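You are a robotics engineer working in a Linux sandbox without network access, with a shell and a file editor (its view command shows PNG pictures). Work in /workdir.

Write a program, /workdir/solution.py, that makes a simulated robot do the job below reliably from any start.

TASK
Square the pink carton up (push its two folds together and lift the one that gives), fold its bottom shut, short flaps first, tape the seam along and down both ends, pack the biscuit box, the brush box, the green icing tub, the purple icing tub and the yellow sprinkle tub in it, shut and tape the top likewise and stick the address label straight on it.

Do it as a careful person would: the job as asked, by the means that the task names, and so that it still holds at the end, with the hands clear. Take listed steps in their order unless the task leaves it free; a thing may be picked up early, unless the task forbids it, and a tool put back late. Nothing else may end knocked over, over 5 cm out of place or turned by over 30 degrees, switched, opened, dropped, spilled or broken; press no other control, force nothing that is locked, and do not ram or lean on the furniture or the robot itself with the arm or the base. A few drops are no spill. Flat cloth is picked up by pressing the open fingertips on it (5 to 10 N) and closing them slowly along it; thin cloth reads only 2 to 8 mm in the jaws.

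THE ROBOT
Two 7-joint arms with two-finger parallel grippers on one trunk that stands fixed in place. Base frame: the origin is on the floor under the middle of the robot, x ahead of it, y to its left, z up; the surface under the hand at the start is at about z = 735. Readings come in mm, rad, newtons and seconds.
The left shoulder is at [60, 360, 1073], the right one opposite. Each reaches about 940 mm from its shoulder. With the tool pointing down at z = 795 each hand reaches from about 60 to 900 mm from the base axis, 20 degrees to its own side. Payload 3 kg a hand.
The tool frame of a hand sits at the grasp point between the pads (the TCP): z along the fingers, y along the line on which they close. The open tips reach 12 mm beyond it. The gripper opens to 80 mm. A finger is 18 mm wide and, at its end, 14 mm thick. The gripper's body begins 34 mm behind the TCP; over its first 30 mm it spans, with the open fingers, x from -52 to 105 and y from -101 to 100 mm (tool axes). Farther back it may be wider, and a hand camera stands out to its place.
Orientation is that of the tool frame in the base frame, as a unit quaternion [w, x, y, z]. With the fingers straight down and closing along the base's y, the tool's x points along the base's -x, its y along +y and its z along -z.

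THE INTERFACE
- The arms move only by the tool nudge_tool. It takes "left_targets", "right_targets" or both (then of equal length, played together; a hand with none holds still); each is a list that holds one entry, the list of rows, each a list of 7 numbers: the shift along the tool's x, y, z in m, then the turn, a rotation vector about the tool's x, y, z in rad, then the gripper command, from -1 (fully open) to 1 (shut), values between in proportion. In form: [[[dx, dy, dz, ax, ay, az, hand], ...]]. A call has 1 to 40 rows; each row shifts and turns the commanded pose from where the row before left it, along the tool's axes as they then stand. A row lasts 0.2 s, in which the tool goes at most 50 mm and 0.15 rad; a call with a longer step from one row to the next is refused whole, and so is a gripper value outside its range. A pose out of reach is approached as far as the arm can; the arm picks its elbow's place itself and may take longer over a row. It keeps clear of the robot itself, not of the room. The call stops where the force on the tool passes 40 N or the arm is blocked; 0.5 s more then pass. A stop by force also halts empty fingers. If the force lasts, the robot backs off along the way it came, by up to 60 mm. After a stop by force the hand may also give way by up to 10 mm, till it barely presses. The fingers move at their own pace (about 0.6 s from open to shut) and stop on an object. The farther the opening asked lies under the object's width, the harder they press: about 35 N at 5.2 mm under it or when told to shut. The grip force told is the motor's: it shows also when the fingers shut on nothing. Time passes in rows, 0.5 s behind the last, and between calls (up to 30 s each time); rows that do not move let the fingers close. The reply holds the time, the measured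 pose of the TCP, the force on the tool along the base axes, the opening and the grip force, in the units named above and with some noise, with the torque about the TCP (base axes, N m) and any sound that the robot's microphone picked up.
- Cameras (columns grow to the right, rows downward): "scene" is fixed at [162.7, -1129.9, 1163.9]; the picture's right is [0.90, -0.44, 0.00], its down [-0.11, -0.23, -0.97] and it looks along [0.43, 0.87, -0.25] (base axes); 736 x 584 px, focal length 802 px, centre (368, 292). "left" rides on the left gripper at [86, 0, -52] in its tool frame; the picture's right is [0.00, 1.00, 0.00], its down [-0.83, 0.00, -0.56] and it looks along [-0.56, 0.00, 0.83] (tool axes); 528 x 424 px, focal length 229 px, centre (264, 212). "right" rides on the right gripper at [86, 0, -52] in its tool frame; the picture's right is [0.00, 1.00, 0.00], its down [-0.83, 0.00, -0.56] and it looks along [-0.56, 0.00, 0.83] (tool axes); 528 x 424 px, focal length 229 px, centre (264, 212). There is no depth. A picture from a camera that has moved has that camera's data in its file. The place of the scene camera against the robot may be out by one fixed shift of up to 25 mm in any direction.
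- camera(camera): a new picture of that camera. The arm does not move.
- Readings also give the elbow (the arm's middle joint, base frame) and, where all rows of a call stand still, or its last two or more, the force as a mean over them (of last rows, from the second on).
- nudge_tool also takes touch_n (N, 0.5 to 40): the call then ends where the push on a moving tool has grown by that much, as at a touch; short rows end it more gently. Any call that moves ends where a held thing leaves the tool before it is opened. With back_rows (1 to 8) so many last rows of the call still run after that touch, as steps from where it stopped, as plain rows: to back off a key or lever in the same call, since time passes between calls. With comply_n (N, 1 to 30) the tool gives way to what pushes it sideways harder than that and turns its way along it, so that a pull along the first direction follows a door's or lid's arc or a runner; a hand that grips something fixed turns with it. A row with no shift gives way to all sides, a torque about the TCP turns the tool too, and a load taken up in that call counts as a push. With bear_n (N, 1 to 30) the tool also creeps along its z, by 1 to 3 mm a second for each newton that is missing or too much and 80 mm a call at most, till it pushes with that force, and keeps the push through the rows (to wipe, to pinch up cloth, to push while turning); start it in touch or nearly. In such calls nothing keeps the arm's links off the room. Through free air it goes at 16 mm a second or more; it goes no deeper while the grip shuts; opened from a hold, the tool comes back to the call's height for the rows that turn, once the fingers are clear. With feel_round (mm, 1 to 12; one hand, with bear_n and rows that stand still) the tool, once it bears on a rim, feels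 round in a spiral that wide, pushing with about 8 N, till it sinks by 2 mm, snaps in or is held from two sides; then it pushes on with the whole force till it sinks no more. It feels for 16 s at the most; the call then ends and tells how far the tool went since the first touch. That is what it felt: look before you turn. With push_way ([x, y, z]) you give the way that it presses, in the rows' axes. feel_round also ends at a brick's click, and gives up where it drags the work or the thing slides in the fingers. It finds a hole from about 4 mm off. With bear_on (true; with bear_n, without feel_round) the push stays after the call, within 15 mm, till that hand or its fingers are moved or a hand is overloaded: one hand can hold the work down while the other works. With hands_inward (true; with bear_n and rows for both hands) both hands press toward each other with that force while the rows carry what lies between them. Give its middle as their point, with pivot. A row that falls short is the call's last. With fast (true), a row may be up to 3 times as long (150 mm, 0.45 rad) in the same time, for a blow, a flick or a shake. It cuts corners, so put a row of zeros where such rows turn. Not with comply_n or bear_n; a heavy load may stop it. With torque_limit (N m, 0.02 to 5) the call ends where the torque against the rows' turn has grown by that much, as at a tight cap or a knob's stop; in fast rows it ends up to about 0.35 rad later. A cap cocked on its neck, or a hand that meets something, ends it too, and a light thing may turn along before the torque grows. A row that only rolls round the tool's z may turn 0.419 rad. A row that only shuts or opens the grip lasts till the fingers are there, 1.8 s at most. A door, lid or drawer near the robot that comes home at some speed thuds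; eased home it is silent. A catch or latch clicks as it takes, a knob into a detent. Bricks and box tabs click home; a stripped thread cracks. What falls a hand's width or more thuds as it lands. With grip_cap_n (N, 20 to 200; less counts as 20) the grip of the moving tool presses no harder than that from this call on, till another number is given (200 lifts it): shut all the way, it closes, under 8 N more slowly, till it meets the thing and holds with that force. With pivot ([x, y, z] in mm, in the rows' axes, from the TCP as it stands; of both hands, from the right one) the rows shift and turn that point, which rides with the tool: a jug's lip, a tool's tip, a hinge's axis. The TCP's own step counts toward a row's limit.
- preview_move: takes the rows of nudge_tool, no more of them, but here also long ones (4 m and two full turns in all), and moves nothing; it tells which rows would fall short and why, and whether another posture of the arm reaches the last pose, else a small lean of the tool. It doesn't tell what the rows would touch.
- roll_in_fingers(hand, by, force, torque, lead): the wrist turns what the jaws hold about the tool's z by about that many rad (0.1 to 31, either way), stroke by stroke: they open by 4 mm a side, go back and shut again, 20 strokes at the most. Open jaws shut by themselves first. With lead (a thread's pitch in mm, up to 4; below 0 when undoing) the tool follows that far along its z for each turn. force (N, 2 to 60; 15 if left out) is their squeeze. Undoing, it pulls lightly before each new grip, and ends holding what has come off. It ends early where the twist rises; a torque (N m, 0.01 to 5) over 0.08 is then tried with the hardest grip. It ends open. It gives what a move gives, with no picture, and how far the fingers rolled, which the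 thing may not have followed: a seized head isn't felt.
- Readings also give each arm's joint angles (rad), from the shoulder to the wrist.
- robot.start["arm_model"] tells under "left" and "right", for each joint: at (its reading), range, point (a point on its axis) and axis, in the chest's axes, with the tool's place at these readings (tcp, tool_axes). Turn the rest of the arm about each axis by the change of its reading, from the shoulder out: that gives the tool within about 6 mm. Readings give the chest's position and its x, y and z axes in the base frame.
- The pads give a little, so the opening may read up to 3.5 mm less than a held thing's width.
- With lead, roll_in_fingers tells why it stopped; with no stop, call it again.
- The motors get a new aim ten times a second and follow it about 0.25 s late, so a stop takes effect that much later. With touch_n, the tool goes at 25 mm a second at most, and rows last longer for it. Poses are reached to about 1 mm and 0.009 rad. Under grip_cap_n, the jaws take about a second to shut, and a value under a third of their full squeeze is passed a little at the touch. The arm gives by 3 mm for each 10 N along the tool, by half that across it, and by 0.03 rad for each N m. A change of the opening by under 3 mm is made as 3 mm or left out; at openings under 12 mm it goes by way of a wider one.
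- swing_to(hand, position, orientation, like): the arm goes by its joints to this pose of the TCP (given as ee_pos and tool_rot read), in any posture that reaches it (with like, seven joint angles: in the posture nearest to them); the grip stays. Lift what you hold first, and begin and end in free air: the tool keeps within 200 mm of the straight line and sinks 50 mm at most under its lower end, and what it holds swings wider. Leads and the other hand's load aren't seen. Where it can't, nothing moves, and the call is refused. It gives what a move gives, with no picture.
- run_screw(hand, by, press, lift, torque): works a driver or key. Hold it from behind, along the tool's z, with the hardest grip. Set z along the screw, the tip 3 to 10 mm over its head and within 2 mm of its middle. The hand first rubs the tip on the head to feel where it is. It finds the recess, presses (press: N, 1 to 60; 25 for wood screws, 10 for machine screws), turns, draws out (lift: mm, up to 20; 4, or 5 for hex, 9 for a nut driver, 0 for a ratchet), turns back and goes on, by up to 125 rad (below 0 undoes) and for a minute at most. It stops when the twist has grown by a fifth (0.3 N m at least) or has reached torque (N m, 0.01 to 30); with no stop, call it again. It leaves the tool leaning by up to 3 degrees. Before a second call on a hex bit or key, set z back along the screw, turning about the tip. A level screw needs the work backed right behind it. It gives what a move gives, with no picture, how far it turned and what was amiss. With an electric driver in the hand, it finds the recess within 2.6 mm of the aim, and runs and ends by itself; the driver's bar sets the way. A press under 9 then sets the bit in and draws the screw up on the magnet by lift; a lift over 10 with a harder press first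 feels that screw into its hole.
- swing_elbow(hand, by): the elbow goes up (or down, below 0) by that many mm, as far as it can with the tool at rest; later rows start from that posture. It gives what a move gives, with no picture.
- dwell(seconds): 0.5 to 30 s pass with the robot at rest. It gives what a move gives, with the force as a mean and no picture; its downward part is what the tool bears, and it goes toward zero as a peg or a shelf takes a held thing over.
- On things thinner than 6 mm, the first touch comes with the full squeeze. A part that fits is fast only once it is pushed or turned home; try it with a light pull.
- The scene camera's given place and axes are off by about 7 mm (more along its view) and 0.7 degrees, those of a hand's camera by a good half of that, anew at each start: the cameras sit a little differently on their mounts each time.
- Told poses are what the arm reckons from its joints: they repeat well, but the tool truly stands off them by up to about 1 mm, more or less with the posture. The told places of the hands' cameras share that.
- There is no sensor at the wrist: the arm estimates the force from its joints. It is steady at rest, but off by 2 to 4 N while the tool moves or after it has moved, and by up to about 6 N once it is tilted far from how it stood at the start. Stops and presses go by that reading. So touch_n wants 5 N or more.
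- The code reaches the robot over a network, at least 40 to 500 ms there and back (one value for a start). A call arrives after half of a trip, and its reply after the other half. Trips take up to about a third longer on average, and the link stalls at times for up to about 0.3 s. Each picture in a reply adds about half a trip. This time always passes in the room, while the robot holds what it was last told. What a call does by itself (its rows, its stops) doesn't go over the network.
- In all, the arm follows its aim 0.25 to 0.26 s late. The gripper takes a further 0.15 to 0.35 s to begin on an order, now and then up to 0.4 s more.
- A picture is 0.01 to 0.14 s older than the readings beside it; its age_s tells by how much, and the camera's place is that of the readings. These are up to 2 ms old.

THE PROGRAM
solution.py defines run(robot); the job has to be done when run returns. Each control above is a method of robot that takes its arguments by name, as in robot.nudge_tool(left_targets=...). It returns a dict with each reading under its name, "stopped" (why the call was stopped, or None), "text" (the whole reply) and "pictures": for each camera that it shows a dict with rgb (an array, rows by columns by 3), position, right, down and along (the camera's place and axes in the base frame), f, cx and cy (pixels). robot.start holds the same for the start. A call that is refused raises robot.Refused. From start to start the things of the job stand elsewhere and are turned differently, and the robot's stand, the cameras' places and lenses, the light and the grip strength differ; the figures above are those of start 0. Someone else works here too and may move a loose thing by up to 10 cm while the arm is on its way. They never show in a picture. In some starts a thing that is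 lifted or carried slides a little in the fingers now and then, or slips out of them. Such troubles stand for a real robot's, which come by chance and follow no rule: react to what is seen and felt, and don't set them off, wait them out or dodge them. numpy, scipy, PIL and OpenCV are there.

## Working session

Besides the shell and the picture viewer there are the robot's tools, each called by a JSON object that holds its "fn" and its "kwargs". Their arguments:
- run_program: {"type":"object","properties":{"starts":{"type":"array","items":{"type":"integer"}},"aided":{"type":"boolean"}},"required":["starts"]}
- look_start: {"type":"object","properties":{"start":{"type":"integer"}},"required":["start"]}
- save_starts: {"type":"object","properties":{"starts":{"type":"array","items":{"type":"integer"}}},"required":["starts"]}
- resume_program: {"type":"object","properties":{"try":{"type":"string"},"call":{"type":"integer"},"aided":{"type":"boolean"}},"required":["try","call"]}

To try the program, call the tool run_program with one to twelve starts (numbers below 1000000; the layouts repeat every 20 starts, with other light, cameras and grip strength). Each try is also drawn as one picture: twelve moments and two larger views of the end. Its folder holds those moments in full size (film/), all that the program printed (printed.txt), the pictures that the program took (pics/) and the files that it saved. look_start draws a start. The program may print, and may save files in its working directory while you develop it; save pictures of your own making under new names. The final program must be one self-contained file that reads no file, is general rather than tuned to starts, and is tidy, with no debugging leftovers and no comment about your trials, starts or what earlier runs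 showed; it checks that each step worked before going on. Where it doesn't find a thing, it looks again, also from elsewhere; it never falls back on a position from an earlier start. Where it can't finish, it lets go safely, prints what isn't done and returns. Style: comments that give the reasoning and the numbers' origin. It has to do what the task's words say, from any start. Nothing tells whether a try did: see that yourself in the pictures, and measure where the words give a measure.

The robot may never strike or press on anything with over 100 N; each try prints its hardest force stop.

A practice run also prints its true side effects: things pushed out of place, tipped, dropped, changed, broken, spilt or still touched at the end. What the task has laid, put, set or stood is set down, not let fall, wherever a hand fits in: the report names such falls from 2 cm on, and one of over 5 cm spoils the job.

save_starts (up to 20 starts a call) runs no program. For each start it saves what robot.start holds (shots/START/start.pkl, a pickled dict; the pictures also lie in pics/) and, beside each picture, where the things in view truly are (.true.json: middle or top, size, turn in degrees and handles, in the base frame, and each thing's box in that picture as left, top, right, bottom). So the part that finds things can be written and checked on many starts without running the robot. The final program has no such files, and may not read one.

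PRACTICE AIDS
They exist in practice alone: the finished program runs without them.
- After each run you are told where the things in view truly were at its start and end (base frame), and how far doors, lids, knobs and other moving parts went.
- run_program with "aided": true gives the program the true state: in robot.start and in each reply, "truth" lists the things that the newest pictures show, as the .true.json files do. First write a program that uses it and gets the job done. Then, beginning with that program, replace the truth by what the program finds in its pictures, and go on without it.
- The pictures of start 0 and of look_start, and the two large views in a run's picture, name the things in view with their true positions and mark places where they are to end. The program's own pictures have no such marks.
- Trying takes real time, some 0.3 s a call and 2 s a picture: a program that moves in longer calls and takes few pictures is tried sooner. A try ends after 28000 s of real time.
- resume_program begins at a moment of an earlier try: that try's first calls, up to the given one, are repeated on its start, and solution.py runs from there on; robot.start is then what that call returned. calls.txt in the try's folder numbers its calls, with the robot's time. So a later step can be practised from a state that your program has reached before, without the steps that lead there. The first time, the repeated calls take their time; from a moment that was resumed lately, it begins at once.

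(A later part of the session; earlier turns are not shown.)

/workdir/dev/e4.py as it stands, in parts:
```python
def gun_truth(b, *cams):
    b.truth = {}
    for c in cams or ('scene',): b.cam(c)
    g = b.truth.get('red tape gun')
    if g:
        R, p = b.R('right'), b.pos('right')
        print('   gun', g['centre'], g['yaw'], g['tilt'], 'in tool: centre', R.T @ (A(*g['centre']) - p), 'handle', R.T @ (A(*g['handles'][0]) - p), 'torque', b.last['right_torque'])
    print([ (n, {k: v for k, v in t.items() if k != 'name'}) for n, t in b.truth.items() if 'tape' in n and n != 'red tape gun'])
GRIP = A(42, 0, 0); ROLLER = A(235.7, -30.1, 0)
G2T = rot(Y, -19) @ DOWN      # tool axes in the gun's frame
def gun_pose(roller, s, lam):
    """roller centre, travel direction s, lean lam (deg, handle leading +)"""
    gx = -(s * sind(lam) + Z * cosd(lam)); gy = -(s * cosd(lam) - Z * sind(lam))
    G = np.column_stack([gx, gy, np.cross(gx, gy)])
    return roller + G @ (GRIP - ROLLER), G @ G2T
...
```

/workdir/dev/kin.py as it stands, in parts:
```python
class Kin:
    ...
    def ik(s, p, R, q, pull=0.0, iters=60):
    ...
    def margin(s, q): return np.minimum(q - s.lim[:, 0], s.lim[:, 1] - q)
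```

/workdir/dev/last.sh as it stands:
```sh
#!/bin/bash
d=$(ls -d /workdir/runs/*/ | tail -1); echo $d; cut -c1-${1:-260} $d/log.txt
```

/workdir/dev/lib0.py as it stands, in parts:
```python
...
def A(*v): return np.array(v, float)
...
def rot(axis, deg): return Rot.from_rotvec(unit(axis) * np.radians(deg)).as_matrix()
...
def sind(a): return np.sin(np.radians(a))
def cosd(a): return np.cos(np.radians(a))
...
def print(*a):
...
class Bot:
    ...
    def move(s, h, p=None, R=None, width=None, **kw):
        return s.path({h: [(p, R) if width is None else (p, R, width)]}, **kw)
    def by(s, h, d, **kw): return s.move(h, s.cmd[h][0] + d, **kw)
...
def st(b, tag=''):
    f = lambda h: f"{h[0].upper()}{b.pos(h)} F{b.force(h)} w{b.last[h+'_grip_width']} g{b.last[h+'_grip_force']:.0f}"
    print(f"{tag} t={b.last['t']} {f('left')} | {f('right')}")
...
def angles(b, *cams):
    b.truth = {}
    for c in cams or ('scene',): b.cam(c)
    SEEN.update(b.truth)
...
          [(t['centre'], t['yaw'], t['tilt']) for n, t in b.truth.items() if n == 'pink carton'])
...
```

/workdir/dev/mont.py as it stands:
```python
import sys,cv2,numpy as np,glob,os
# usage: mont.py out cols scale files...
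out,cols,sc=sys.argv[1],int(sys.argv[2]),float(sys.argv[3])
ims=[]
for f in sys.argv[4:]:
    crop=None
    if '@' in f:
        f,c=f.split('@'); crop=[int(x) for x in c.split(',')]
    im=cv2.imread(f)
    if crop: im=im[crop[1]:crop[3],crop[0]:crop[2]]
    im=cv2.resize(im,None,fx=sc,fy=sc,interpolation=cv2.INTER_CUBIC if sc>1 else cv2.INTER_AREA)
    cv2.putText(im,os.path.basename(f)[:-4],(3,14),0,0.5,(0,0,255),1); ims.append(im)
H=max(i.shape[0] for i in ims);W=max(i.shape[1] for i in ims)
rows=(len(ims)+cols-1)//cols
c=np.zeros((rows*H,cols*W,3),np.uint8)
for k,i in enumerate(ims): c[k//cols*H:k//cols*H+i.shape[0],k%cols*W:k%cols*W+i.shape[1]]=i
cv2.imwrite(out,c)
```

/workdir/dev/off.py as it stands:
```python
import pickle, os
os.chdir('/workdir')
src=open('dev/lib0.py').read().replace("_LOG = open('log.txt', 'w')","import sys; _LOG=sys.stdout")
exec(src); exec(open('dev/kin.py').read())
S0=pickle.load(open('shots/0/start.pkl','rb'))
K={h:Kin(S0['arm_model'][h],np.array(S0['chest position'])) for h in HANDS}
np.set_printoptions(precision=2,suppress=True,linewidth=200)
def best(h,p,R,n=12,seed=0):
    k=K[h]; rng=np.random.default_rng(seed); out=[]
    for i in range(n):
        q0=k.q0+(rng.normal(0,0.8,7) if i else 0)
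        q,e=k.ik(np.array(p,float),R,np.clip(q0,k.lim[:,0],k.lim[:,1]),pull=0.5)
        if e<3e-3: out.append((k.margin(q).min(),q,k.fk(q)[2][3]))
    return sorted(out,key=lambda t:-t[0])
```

View /workdir/v/a.png

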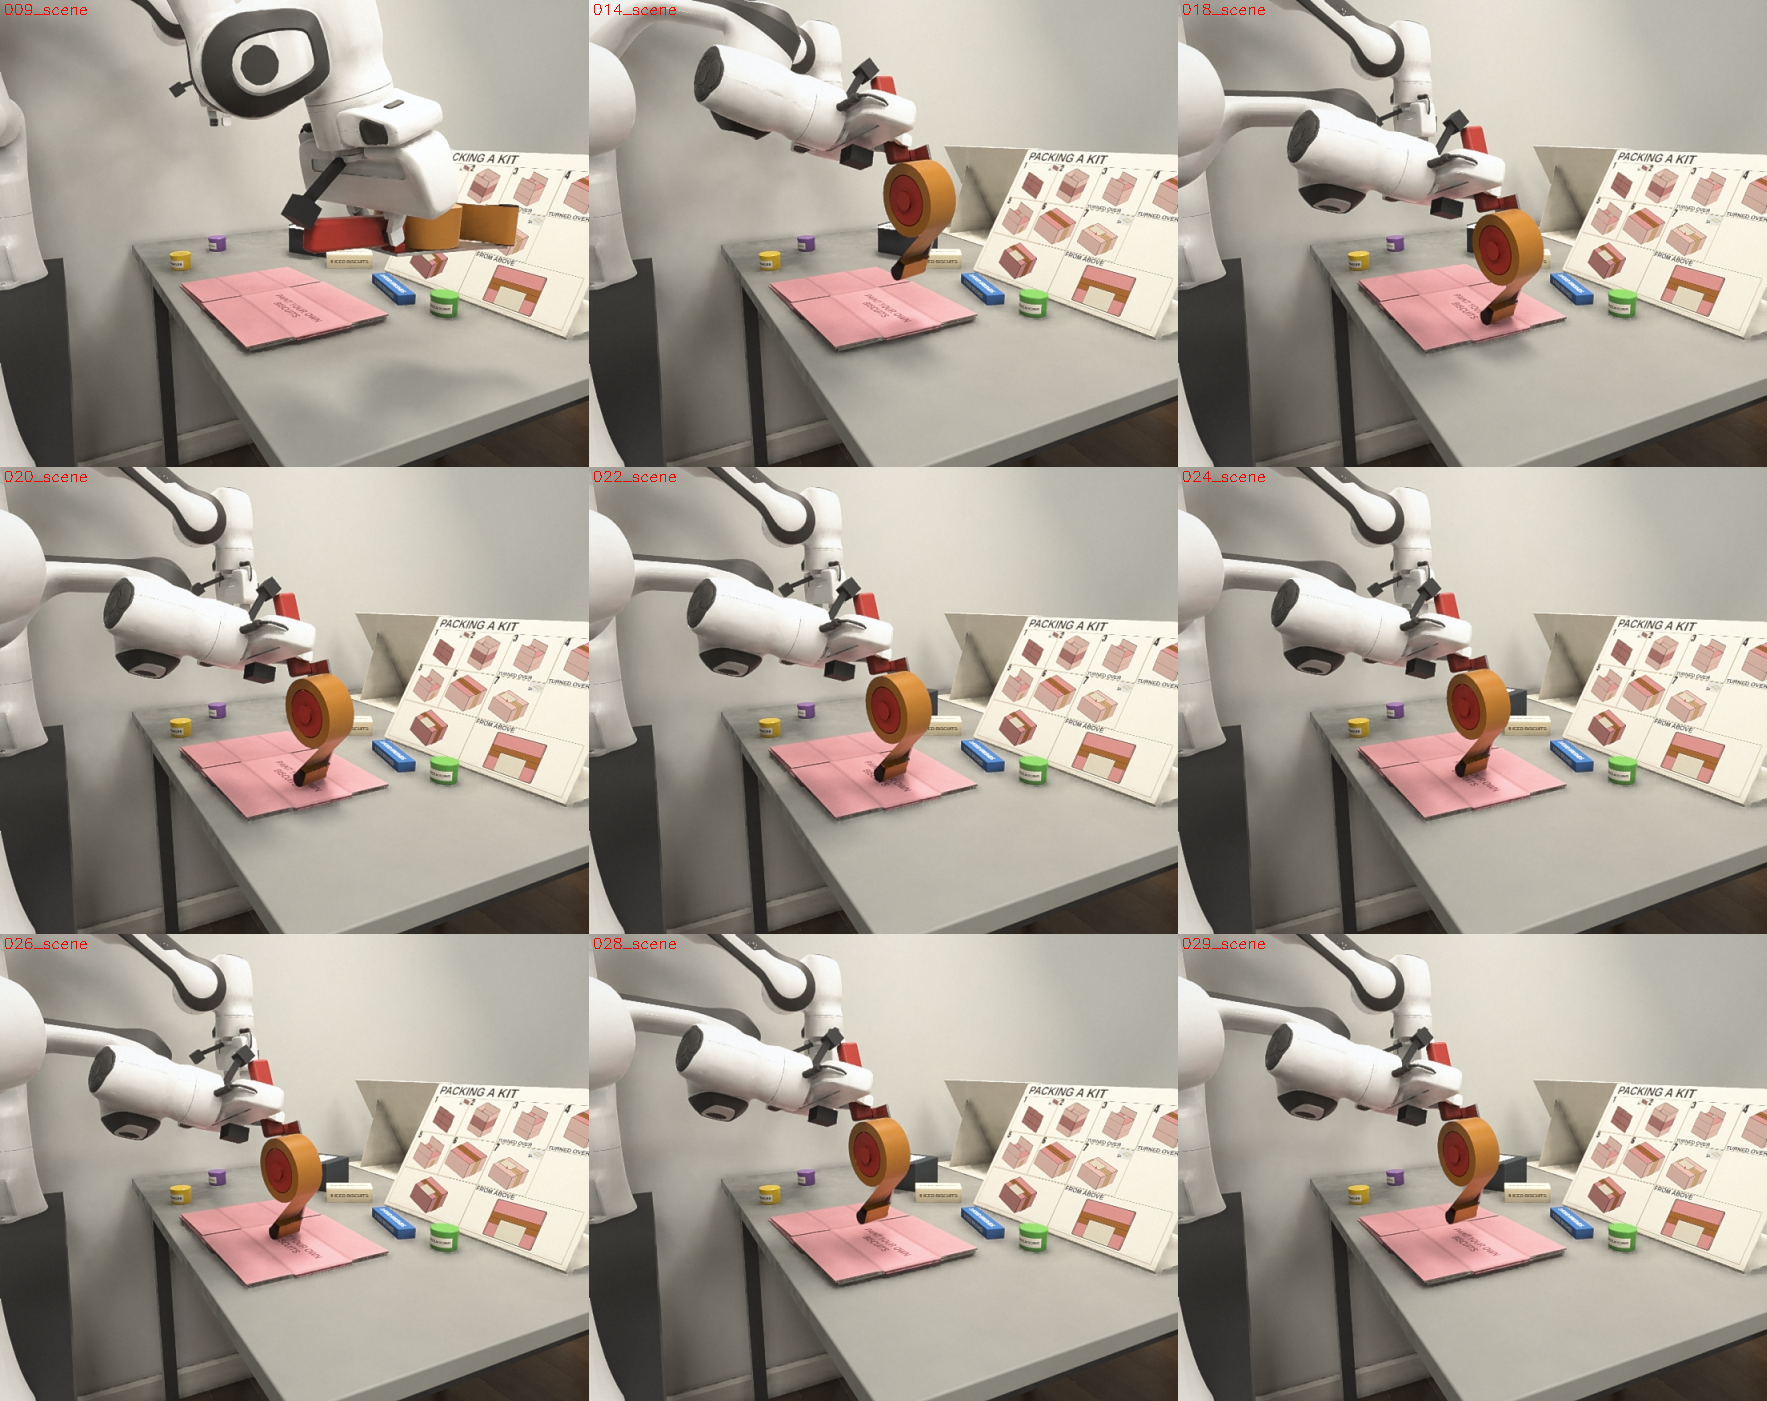

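```bash
cd /workdir && python3 - <<'EOF'
s=open('dev/e4.py').read()
s=s[:s.index('def run')].replace('rot(Y, -19)','rot(Y, -23)')
open('dev/gun0.py','w').write(s)
EOF
cat > dev/e5.py <<'EOF'
def run(robot):
    b = Bot(robot)
    s = A(-sind(10), cosd(10), 0)
    for lam, y0, d in [(45, -150, 1), (0, -60, -1), (-30, -150, 1), (-48, -150, 1)]:
        b.move('right', *gun_pose(A(520, y0, 790), s, lam), step=15, turn=0.08)
        b.move('right', *gun_pose(A(520, y0, 766), s, lam), step=10, still=3); st(b)
        b.by('right', -Z * 30, step=1.5, touch_n=6); st(b, 'touch')
        b.by('right', -Z * 3, step=1.5, still=5); st(b, 'press'); print(b.last['right_torque'])
        b.by('right', s * 60 * d, step=3); st(b, 'drag'); gun_truth(b)
        b.by('right', Z * 30, step=4); st(b, 'lift')
    angles(b)
EOF
cat dev/lib0.py dev/gun0.py dev/e5.py > solution.py; cat runs/012_start4/calls.txt | tr '\n' ';'
```

```text
1 3.0 s nudge_tool;2 4.9 s nudge_tool;3 7.0 s nudge_tool;4 7.1 s camera;5 9.5 s nudge_tool;6 13.1 s nudge_tool;7 13.3 s camera;8 14.6 s nudge_tool;9 23.5 s nudge_tool;10 25.1 s nudge_tool;11 25.2 s camera;12 28.6 s nudge_tool;13 31.5 s nudge_tool;14 31.7 s camera;15 34.0 s nudge_tool;16 34.2 s camera;17 36.3 s nudge_tool;18 36.5 s camera;19 38.6 s nudge_tool;20 38.9 s camera;21 41.0 s nudge_tool;22 41.2 s camera;23 43.6 s nudge_tool;24 43.7 s camera;25 44.0 s camera;
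```

{"fn": "resume_program", "kwargs": {"try": "runs/012_start4", "call": 11, "aided": true}}

```text
start 4: the program ran to its end; ended at 88 s after 29 calls; force stops 0; side effects: parcel gun is still touched; picture: runs/013_start4/film.png
truly, at the start (base frame, mm): pink carton middle [505.0, 48.0, 737.0], turned -88.0 degrees; biscuit box middle [765.0, 119.0, 752.0], turned -30.0 degrees; pink carton inside top [460.0, 46.0, 813.0], turned -88.0 degrees; brush box middle [735.0, -85.0, 745.0], turned -105.0 degrees; green icing tub middle [747.0, -213.0, 753.0], turned -69.0 degrees; purple icing tub middle [537.0, 416.0, 753.0], turned -84.0 degrees; yellow sprinkle tub middle [409.0, 281.0, 753.0], turned -60.0 degrees; address label middle [744.0, 262.0, 810.0], turned -62.0 degrees; pink carton back top flap middle [600.0, -98.0, 746.0], turned to 0.0 degrees (shut 90.0, open 0.0); pink carton right top flap middle [597.0, -128.0, 739.0], turned to -0.0 degrees (shut 90.0, open 0.0); pink carton back wall middle [511.0, -102.0, 746.0], turned to 178.0 degrees (shut 90.0, open 0.0); pink carton right wall middle [513.0, -132.0, 739.0], turned to 2.0 degrees (shut 90.0, open 0.0); pink carton back bottom flap middle [423.0, -106.0, 746.0], turned to 0.0 degrees (shut 90.0, open 0.0); pink carton right bottom flap middle [428.0, -136.0, 739.0], turned to -0.0 degrees (shut 90.0, open 0.0); pink carton front top flap middle [594.0, 52.0, 737.0], turned to 0.0 degrees (shut 90.0, open 0.0); red tape gun middle [541.0, -348.0, 764.0], turned 9.0 degrees
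truly, at the end (base frame, mm): pink carton middle [496.0, 79.0, 737.0], turned -86.0 degrees; biscuit box middle [765.0, 119.0, 752.0], turned -30.0 degrees; pink carton inside top [451.0, 76.0, 813.0], turned -86.0 degrees; brush box middle [735.0, -85.0, 745.0], turned -105.0 degrees; green icing tub middle [747.0, -213.0, 753.0], turned -69.0 degrees; purple icing tub middle [537.0, 416.0, 753.0], turned -84.0 degrees; yellow sprinkle tub middle [409.0, 281.0, 753.0], turned -60.0 degrees; address label middle [744.0, 262.0, 810.0], turned -62.0 degrees; red tape gun middle [533.0, -226.0, 848.0], turned 100.0 degrees; pink carton right wall middle [508.0, -101.0, 739.0], turned to 2.0 degrees (shut 90.0, open 0.0); pink carton right top flap middle [592.0, -95.0, 739.0], turned to 0.1 degrees (shut 90.0, open 0.0); pink carton back wall middle [506.0, -70.0, 746.0], turned to 178.0 degrees (shut 90.0, open 0.0); pink carton right bottom flap middle [423.0, -106.0, 739.0], turned to 0.0 degrees (shut 90.0, open 0.0); pink carton back top flap middle [594.0, -64.0, 746.0], turned to 0.0 degrees (shut 90.0, open 0.0); pink carton back bottom flap middle [417.0, -76.0, 746.0], turned to 0.0 degrees (shut 90.0, open 0.0); label feeder middle [767.0, 274.0, 772.0], turned -62.0 degrees
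truly, parts that move: pink carton back top flap turns from 90 (shut) to 0 (open) degrees: 0 at the start, 0 to 0 on the way, 0 at the end; pink carton right top flap turns from 90 (shut) to 0 (open) degrees: -0 at the start, -0 to 0.1 on the way, 0.1 at the end; pink carton back wall turns from 90 (shut) to 0 (open) degrees: 178 at the start, 178 to 178 on the way, 178 at the end; pink carton right wall turns from 90 (shut) to 0 (open) degrees: 2 at the start, 2 to 2 on the way, 2 at the end; pink carton back bottom flap turns from 90 (shut) to 0 (open) degrees: 0 at the start, 0 to 0 on the way, 0 at the end; pink carton right bottom flap turns from 90 (shut) to 0 (open) degrees: -0 at the start, -0 to -0 on the way, 0 at the end; pink carton front top flap turns from 90 (shut) to 0 (open) degrees: 0 at the start, 0 to 0.1 on the way, 0.1 at the end; pink carton left wall turns from 90 (shut) to 0 (open) degrees: 2 at the start, 2 to 2 on the way, 2 at the end
```

```bash
cd /workdir && dev/last.sh; d=$(ls -d runs/*/ | tail -1); python3 dev/mont.py v/a.png 3 0.8 $(ls $d/pics/*scene.png | tail -5)
```

```text
/workdir/runs/013_start4/
 t=30.7 L[560.8 299.6 999.8] F[-0.5  0.5 -0.9] w80.1 g0 | R[498.7 -36.5 924.8] F[ 1.4 -0.8 -1.4] w21.8 g24
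   >> stopped in row 10 (right hand): the force on the tool changed by as much as was asked; the commanded pose now lies on the row's line, as far along as the tool got
touch t=33.4 L[560.7 299.6 999.8] F[-0.6  0.6 -0.8] w80.1 g0 | R[498.8 -36.7 913.8] F[2.2 0.1 1.3] w22.1 g24
press t=35.5 L[560.6 299.7 999.9] F[-0.6  0.5 -0.9] w80.1 g0 | R[498.4 -36.5 913.1] F[1.3 0.4 5. ] w22.1 g23
[-0.59, 0.2, 0.33]
drag t=40.2 L[560.6 299.6 999.9] F[-0.9  0.6 -0.8] w80.1 g0 | R[488.9  22.6 913.7] F[ 1.6 -1.3  5.6] w22.1 g24
   gun [497.0, -27.0, 891.0] -81.0 90 in tool: centre [-48.3  17.9  19.8] handle [ 37.9   0.2 -15.8] torque [-0.51, 0.05, 0.26]
[]
lift t=42.7 L[560.7 299.6 999.8] F[-1.1  0.6 -0.8] w80.1 g0 | R[490.   21.7 941.6] F[ 1.6  0.4 -4.2] w21.8 g24
 t=47.6 L[560.7 299.6 999.8] F[-1.3  0.   0.7] w80.1 g0 | R[526.5 -90.5 957.8] F[ 1.7 -1.6 -3.4] w21.8 g24
   >> stopped in row 6 (right hand): the force on the tool changed by as much as was asked; the commanded pose now lies on the row's line, as far along as the tool got
touch t=49.5 L[560.8 299.6 999.8] F[-0.9  0.  -0.2] w80.1 g0 | R[526.4 -91.1 952.9] F[ 1.3 -1.5 -3.1] w21.8 g24
press t=51.6 L[560.6 299.6 999.9] F[-1.   0.2  0. ] w80.1 g0 | R[526.  -91.1 952.6] F[ 0.4 -1.5  5.3] w21.8 g24
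[0.19, 0.07, 0.36]
drag t=56.2 L[560.7 299.6 999.9] F[-0.8 -0.1  0.1] w80.1 g0 | R[ 537.3 -149.3  950.2] F[ 1.7 -2.   3. ] w22.1 g24
   gun [539.0, -165.0, 897.0] 116.0 89 in tool: centre [-48.9  17.3  19.7] handle [ 37.7   0.6 -15.7] torque [0.34, 0.46, 0.47]
[]
lift t=58.8 L[560.7 299.6 999.8] F[-1.  -0.1  0.1] w80.1 g0 | R[ 537.2 -149.4  979. ] F[ 1.5  0.2 -3.6] w22.1 g24
 t=63.3 L[560.7 299.6 999.8] F[-0.1 -0.5 -1.5] w80.1 g0 | R[ 541.4 -270.6  918.3] F[ 2.5 -1.8 -3. ] w21.8 g24
   >> stopped in row 11 (right hand): the force on the tool changed by as much as was asked; the commanded pose now lies on the row's line, as far along as the tool got
touch t=66.1 L[560.7 299.4 999.9] F[-1.4 -1.4 -0.2] w80.1 g0 | R[ 541.2 -269.6  906.7] F[ 1.  -1.1 -0.5] w21.8 g24
press t=68.2 L[560.6 299.7 999.9] F[-2.2 -0.5  0.7] w80.1 g0 | R[ 541.1 -270.4  904.7] F[ 2.2 -1.2  4.5] w22.1 g24
[0.39, 0.31, 0.38]
   >> right hand out of reach, approached as far as the arm can: row 8 (row 8: joint 5 at its end (1 is at the shoulder); short by 5.0 mm and 0.017 rad)
drag t=70.5 L[560.7 299.6 999.9] F[ 0.2 -1.   0.1] w80.1 g0 | R[ 538.2 -251.2  904.1] F[ 0.1 -0.5 -1.1] w22.4 g25
   gun [535.0, -238.0, 851.0] 102.0 89 in tool: centre [-48.7  15.3  20. ] handle [ 38.4   1.5 -15.6] torque [0.15, 0.11, 0.24]
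[]
lift t=73.1 L[560.8 299.6 999.8] F[-0.2  0.7  0. ] w80.1 g0 | R[ 538.  -251.4  934. ] F[ 0.3 -0.5 -3.7] w21.8 g24
 t=76.8 L[560.8 299.6 999.8] F[-2.1  0.5  0. ] w80.1 g0 | R[ 547.8 -311.5  873.5] F[ 0.7 -1.  -2.9] w22.1 g24
   >> stopped in row 6 (right hand): the force on the tool changed by as much as was asked; the commanded pose now lies on the row's line, as far along as the tool got
touch t=78.7 L[560.7 299.6 999.9] F[-1.3  1.2  0.5] w80.1 g0 | R[ 548.3 -312.   869.4] F[ 0.7 -0.4 -3.2] w22.1 g24
press t=80.8 L[560.6 299.6 999.9] F[-1.   1.2  0.3] w80.1 g0 | R[ 548.5 -312.5  869. ] F[ 0.4 -2.1  4.7] w22.1 g24
[-0.02, 0.1, 0.49]
drag t=85.4 L[560.5 299.7 999.9] F[-0.9  1.9  0.4] w80.1 g0 | R[ 539.6 -254.6  869. ] F[ 3.6 -5.9  7.1] w22.1 g24
   gun [535.0, -227.0, 821.0] 99.0 91 in tool: centre [-48.8  17.1  20.3] handle [ 36.8  -0.3 -16. ] torque [0.06, -0.16, 0.43]
[]
lift t=87.9 L[560.7 299.5 999.9] F[-0.9  1.6  0.4] w80.1 g0 | R[ 538.1 -253.   896.1] F[ 1.2  0.1 -3.4] w22.1 g24
    bbf=0.0 btf=0.0 bw=178.0 rbf=0.0 rtf=0.1 rw=2.0 [([496.0, 79.0, 737.0], -86.0, 0)]
```

View /workdir/v/a.png

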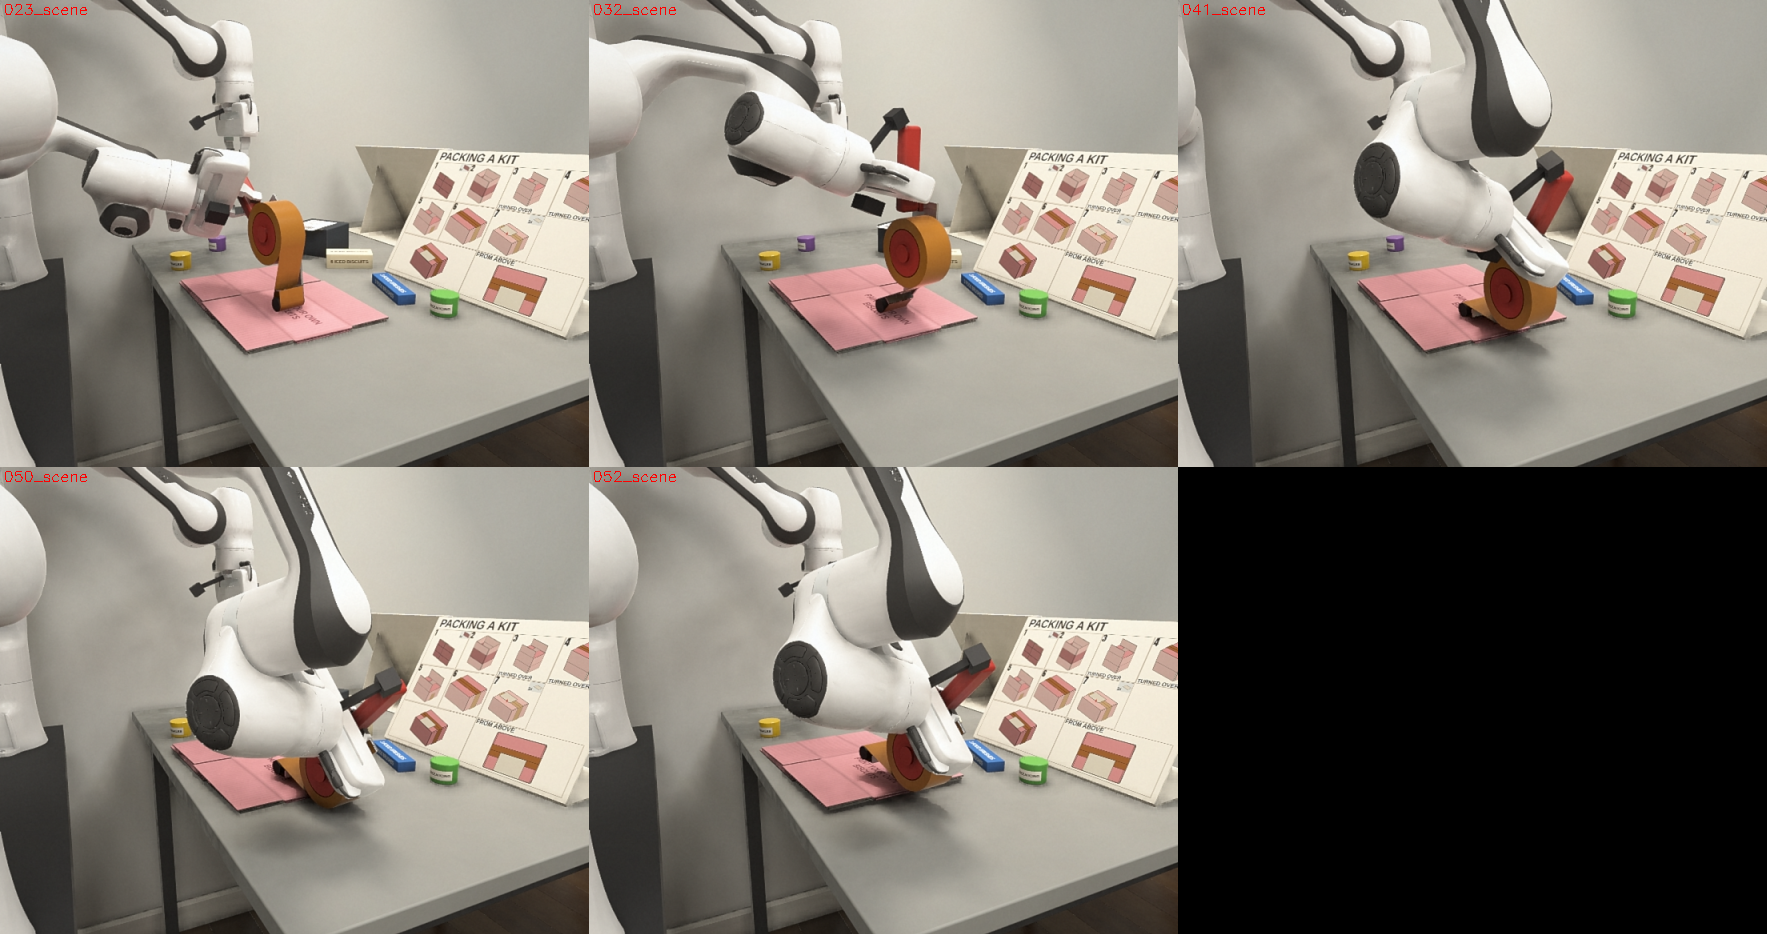

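```bash
cd /workdir && cat > /tmp/t.py <<'EOF'
exec(open('/workdir/dev/off.py').read()); exec(open('dev/gun0.py').read())
k=K['right']
for x0 in (370,480,600):
  for az in (-15,0,15,30,45,60,75,90,110,135):
    tz=A(cosd(az),sind(az),0); s=np.cross(Z,tz)
    out=[]
    for top in (842,914):
      keys=[(-120,-45,-28),(-115,12,-28),(0,12,10),(110,12,50),(120,-45,50),(120,-45,25)]
      poses=[]
      for a,c in zip(keys,keys[1:]):
        for f in np.linspace(0,1,4,endpoint=False):
            ss,dz,lam=np.array(a)*(1-f)+np.array(c)*f
            poses.append(gun_pose(A(x0,-40,top+dz)+s*ss,s,lam))
      bst=(-1,None,None)
      for m,q,el in best('right',*poses[0],6):
        q0=q; mm=m; zs=el[2]
        for p,R in poses[1:]:
            q,e=k.ik(p,R,q,pull=0.3,iters=18)
            mm=min(mm,k.margin(q).min() if e<5e-3 else -1)
            if mm<0: break
        if mm>bst[0]: bst=(mm,q0,q)
      out.append(f"{bst[0]:.2f} {bst[1]} {bst[2]}" if top==842 else f"{bst[0]:.2f}")
    print(x0,az,' | '.join(out))
EOF
time python3 /tmp/t.py
```

```text
370 -15 -1.00 None None | -1.00
370 0 -1.00 None None | -1.00
370 15 -1.00 None None | 0.08
370 30 -1.00 None None | -1.00
370 45 0.22 [-0.77  0.02  0.87  2.6   2.01  0.91  1.02] [-0.17 -1.31  1.83  2.4   2.52 -0.04  1.63] | 0.22
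370 60 0.16 [-0.79  0.31  0.96  2.37  1.65  0.81  1.1 ] [ 0.13 -1.45  1.78  2.68  2.7   0.28  1.49] | 0.31
370 75 -1.00 None None | 0.09
370 90 -1.00 None None | -1.00
370 110 -1.00 None None | -1.00
370 135 0.01 [-2.06 -1.23  2.06  1.17  1.87  2.24  1.37] [-1.15 -1.08  1.24  2.89  1.29  2.4  -0.43] | 0.02
480 -15 0.03 [-0.22 -0.52  0.71  3.01 -2.56  0.59  0.52] [-1.17 -1.13  1.93  1.73 -0.31  0.82 -1.93] | 0.04
480 0 -1.00 None None | 0.14
480 15 -1.00 None None | 0.26
480 30 0.07 [-0.82  0.17  0.91  2.46  2.24  0.71  0.9 ] [-0.72 -1.24  1.91  2.05  2.42 -0.18  1.6 ] | 0.02
480 45 0.21 [-1.03  1.15  1.04  2.01 -1.95 -0.33 -2.11] [-0.03  0.    1.15  2.53 -2.33  0.75 -1.05] | 0.36
480 60 0.01 [-0.54  0.55  0.74  2.01  1.44  0.74  1.28] [-0.22 -1.43  1.7   2.66  2.85  0.56  1.19] | 0.19
480 75 -1.00 None None | -1.00
480 90 -1.00 None None | -1.00
480 110 -1.00 None None | -1.00
480 135 -1.00 None None | -1.00
600 -15 0.18 [ 0.1  -0.08  0.16  2.69 -2.68  0.72  0.29] [ 0.78  0.84  0.22  1.32 -1.5   1.34 -1.63] | 0.29
600 0 -1.00 None None | -1.00
600 15 0.11 [-1.38  1.5   1.37  2.21 -2.75  0.39 -1.4 ] [ 0.42  0.53  0.6   1.93 -1.97  1.07 -1.45] | -1.00
600 30 -1.00 None None | -1.00
600 45 -1.00 None None | -1.00
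600 60 -1.00 None None | 0.06
600 75 -1.00 None None | -1.00
600 90 -1.00 None None | -1.00
600 110 -1.00 None None | -1.00
600 135 -1.00 None None | -1.00
real	0m5.466s
user	0m5.560s
sys	0m0.044s
```

```bash
cd /workdir; ls; ls runs dev; cat dev/lib0.py; cat dev/e3.py
```

```text
dev
pics
runs
shots
solution.py
start0
v
dev:
e1.py
e2.py
e3.py
e4.py
e5.py
gun0.py
kin.py
last.sh
lib0.py
maps.py
mont.py
off.py
rect.py

runs:
002_start0
003_start0
004_start18
005_start4
006_start4
007_start4
008_start4
009_start4
010_start4
011_start4
012_start4
013_start4
import numpy as np, cv2, time, json
from scipy.spatial.transform import Rotation as Rot

def A(*v): return np.array(v, float)
def unit(v):
    v = np.asarray(v, float); return v / np.linalg.norm(v)
def rot(axis, deg): return Rot.from_rotvec(unit(axis) * np.radians(deg)).as_matrix()
X, Y, Z = np.eye(3)
DOWN = np.diag([-1., 1., -1.])
def frame(z, x):
    z = unit(z); x = unit(np.asarray(x, float) - z * np.dot(x, z))
    return np.column_stack([x, np.cross(z, x), z])
def quat(R):
    x, y, z, w = Rot.from_matrix(R).as_quat(); return [float(w), float(x), float(y), float(z)]
def unquat(q): return Rot.from_quat([q[1], q[2], q[3], q[0]]).as_matrix()
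def sind(a): return np.sin(np.radians(a))
def cosd(a): return np.cos(np.radians(a))
np.set_printoptions(precision=1, suppress=True, linewidth=200)
HANDS = ('left', 'right')
_LOG = open('log.txt', 'w')
def print(*a):
    _LOG.write(' '.join(str(x) for x in a) + '\n'); _LOG.flush()
def interp(p0, R0, p1, R1, n):
    rv = Rot.from_matrix(R0.T @ R1).as_rotvec()
    return [(p0 + (p1 - p0) * k / n, R0 @ Rot.from_rotvec(rv * k / n).as_matrix()) for k in range(1, n + 1)]

class Bot:
    def __init__(s, robot):
        s.r = robot; s.last = {}; s.truth = {}
        s.take(robot.start)
        s.grip = {h: 1.0 if s.last[h + '_grip_force'] > 5 else float(np.clip(1 - s.last[h + '_grip_width'] / 40, -1, 1)) for h in HANDS}
        s.cmd = {h: (s.pos(h), s.R(h)) for h in HANDS}
    def take(s, rep):
        s.last = {**s.last, **rep}
        for t in rep.get('truth', []) or []:
            s.truth[t['name']] = t
        for l in rep['text'].split('\n'):
            if not any(l.startswith(k) for k in ('t:', 'left_', 'right_', 'chest', 'left joints', 'right joints', 'taken')): print('   >>', l[:300])
        return rep
    def pos(s, h): return np.array(s.last[h + '_ee_pos'], float)
    def R(s, h): return unquat(s.last[h + '_tool_rot'])
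    def force(s, h): return np.array(s.last[h + '_contact_force'], float)
    def cam(s, name): return s.take(s.r.camera(camera=name))['pictures'][name]
    def sync(s, h): s.cmd[h] = (s.pos(h), s.R(h))
    def path(s, paths, step=40, turn=0.13, still=0, **kw):
        """paths: hand -> list of (p,R[,width]); equal lengths"""
        out = {h: [] for h in paths}; cur = dict(s.cmd); grip = dict(s.grip)
        for k in range(len(next(iter(paths.values())))):
            n = 1; to = {}
            for h, w in paths.items():
                p = cur[h][0] if w[k][0] is None else np.asarray(w[k][0], float)
                R = cur[h][1] if w[k][1] is None else w[k][1]
                to[h] = (p, R)
                n = max(n, int(np.ceil(np.linalg.norm(p - cur[h][0]) / step - 1e-6)), int(np.ceil(Rot.from_matrix(cur[h][1].T @ R).magnitude() / turn - 1e-6)))
            for h, w in paths.items():
                if len(w[k]) > 2: grip[h] = 1 - w[k][2] / 40
                out[h] += [(*q, grip[h]) for q in interp(*cur[h], *to[h], n)]; cur[h] = to[h]
        for h in paths: out[h] += [out[h][-1]] * still
        for i in range(0, len(out[h]), 40):
            args = {}
            for h in paths:
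                p, R = s.cmd[h]; rows = []
                for q, Q, g in out[h][i:i + 40]:
                    rows.append([float(x) for x in (*(R.T @ (q - p) / 1000), *Rot.from_matrix(R.T @ Q).as_rotvec(), g)]); p, R = q, Q
                args[h + '_targets'] = [rows]; s.cmd[h] = (p, R); s.grip[h] = g
            rep = s.take(s.r.nudge_tool(**args, **kw))
            if rep['stopped'] or 'short' in rep['text'] or 'bear_n' in kw or 'comply_n' in kw:
                for h in paths: s.sync(h)
            if rep['stopped']: break
        return rep
    def move(s, h, p=None, R=None, width=None, **kw):
        return s.path({h: [(p, R) if width is None else (p, R, width)]}, **kw)
    def by(s, h, d, **kw): return s.move(h, s.cmd[h][0] + d, **kw)
    def jaws(s, h, width, **kw): return s.move(h, width=width, **kw)
    def swing(s, h, p, R, like=None):
        kw = {} if like is None else {'like': [float(x) for x in like]}
        rep = s.take(s.r.swing_to(hand=h, position=[float(x) for x in p], orientation=quat(R), **kw))
        s.sync(h); return rep
    def dwell(s, t): return s.take(s.r.dwell(seconds=t))

def st(b, tag=''):
    f = lambda h: f"{h[0].upper()}{b.pos(h)} F{b.force(h)} w{b.last[h+'_grip_width']} g{b.last[h+'_grip_force']:.0f}"
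    print(f"{tag} t={b.last['t']} {f('left')} | {f('right')}")
SEEN = {}
def angles(b, *cams):
    b.truth = {}
    for c in cams or ('scene',): b.cam(c)
    SEEN.update(b.truth)
    print('   ', ' '.join(f"{''.join(w[0] for w in n.split()[2:])}={t['now']:.1f}" for n, t in sorted(b.truth.items()) if 'now' in t and n.startswith('pink')),
          [(t['centre'], t['yaw'], t['tilt']) for n, t in b.truth.items() if n == 'pink carton'])
def joints(b, h): print(h, np.round(b.last[h + '_joint angles'], 2).tolist(), b.last[h + '_elbow'])
CAM_P = A(86, 0, -52)
CAM_AX = np.column_stack([A(0, 1, 0), unit([-0.8265, 0, -0.563]), unit([-0.563, 0, 0.8265])])
def cam_pose(eye, target, right):
    al = unit(np.asarray(target, float) - eye); r = unit(np.asarray(right, float) - al * np.dot(right, al))
    R = np.column_stack([r, np.cross(al, r), al]) @ CAM_AX.T
    return np.asarray(eye, float) - R @ CAM_P, R
def run(robot):
    b = Bot(robot)
    c = b.truth['pink carton']; o = A(*c['centre'][:2], 0); a = np.radians(c['yaw'])
    u = A(np.cos(a), np.sin(a), 0); v = np.cross(Z, u)
    RLf = lambda l: frame(-Z * cosd(l) + u * sind(l), -u)
    RR = frame(-Z * cosd(15) - u * sind(15), -u)
    P = lambda uu, z, vv=0: o + u * uu + v * vv + Z * z
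    L = lambda uu, z, l=4: (P(uu, z) - RLf(l) @ A(-9, 0, 12.4), RLf(l))
    Rr = lambda uu, z: (P(uu, z) - RR @ A(9,0,12.4), RR)
    b.path({'left': [(*L(-125, 880), 0), L(-125, 760)], 'right': [(*Rr(266, 880), 0), Rr(266, 760)]})
    b.path({'left': [L(-125, 736.5)], 'right': [Rr(266, 745)]}, step=10); st(b)
    b.path({'left': [L(-105 + 11, 736.5)], 'right': [Rr(255 - 11, 745)]}, step=5, still=3); st(b)
    arc = lambda th, ov: Rr(105 + 150 * cosd(th) - ov, 739.5 + 150 * sind(th))
    b.path({'right': [arc(th, 11) for th in (4, 6, 8)]}, step=3); st(b); angles(b)
    b.path({'right': [arc(th, 0) for th in (12, 16, 20)], 'left': [L(-105+k, 736.5) for k in (6, 3, 0)]}, step=4); st(b); angles(b)
    b.path({'right': [arc(th, 0) for th in (25, 30)]}, step=4); st(b); angles(b)
    # hand under the right wall from here on
    for th in (40, 50, 60):
        b.path({'right': [Rr(105 + 140 * cosd(th) + 3, 738 + 140 * sind(th))], 'left': [L(-107, 736.5 + 18*sind(18), 18)]}, step=4, still=2); st(b, th); angles(b)
    b.path({'right': [Rr(105 + 140 * cosd(th) + 3, 738 + 140 * sind(th)) for th in (50,40,30,20)]}, step=4, still=2); st(b, 'back'); angles(b)
    b.by('right', u*30, step=4); st(b, 'back'); angles(b)
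```

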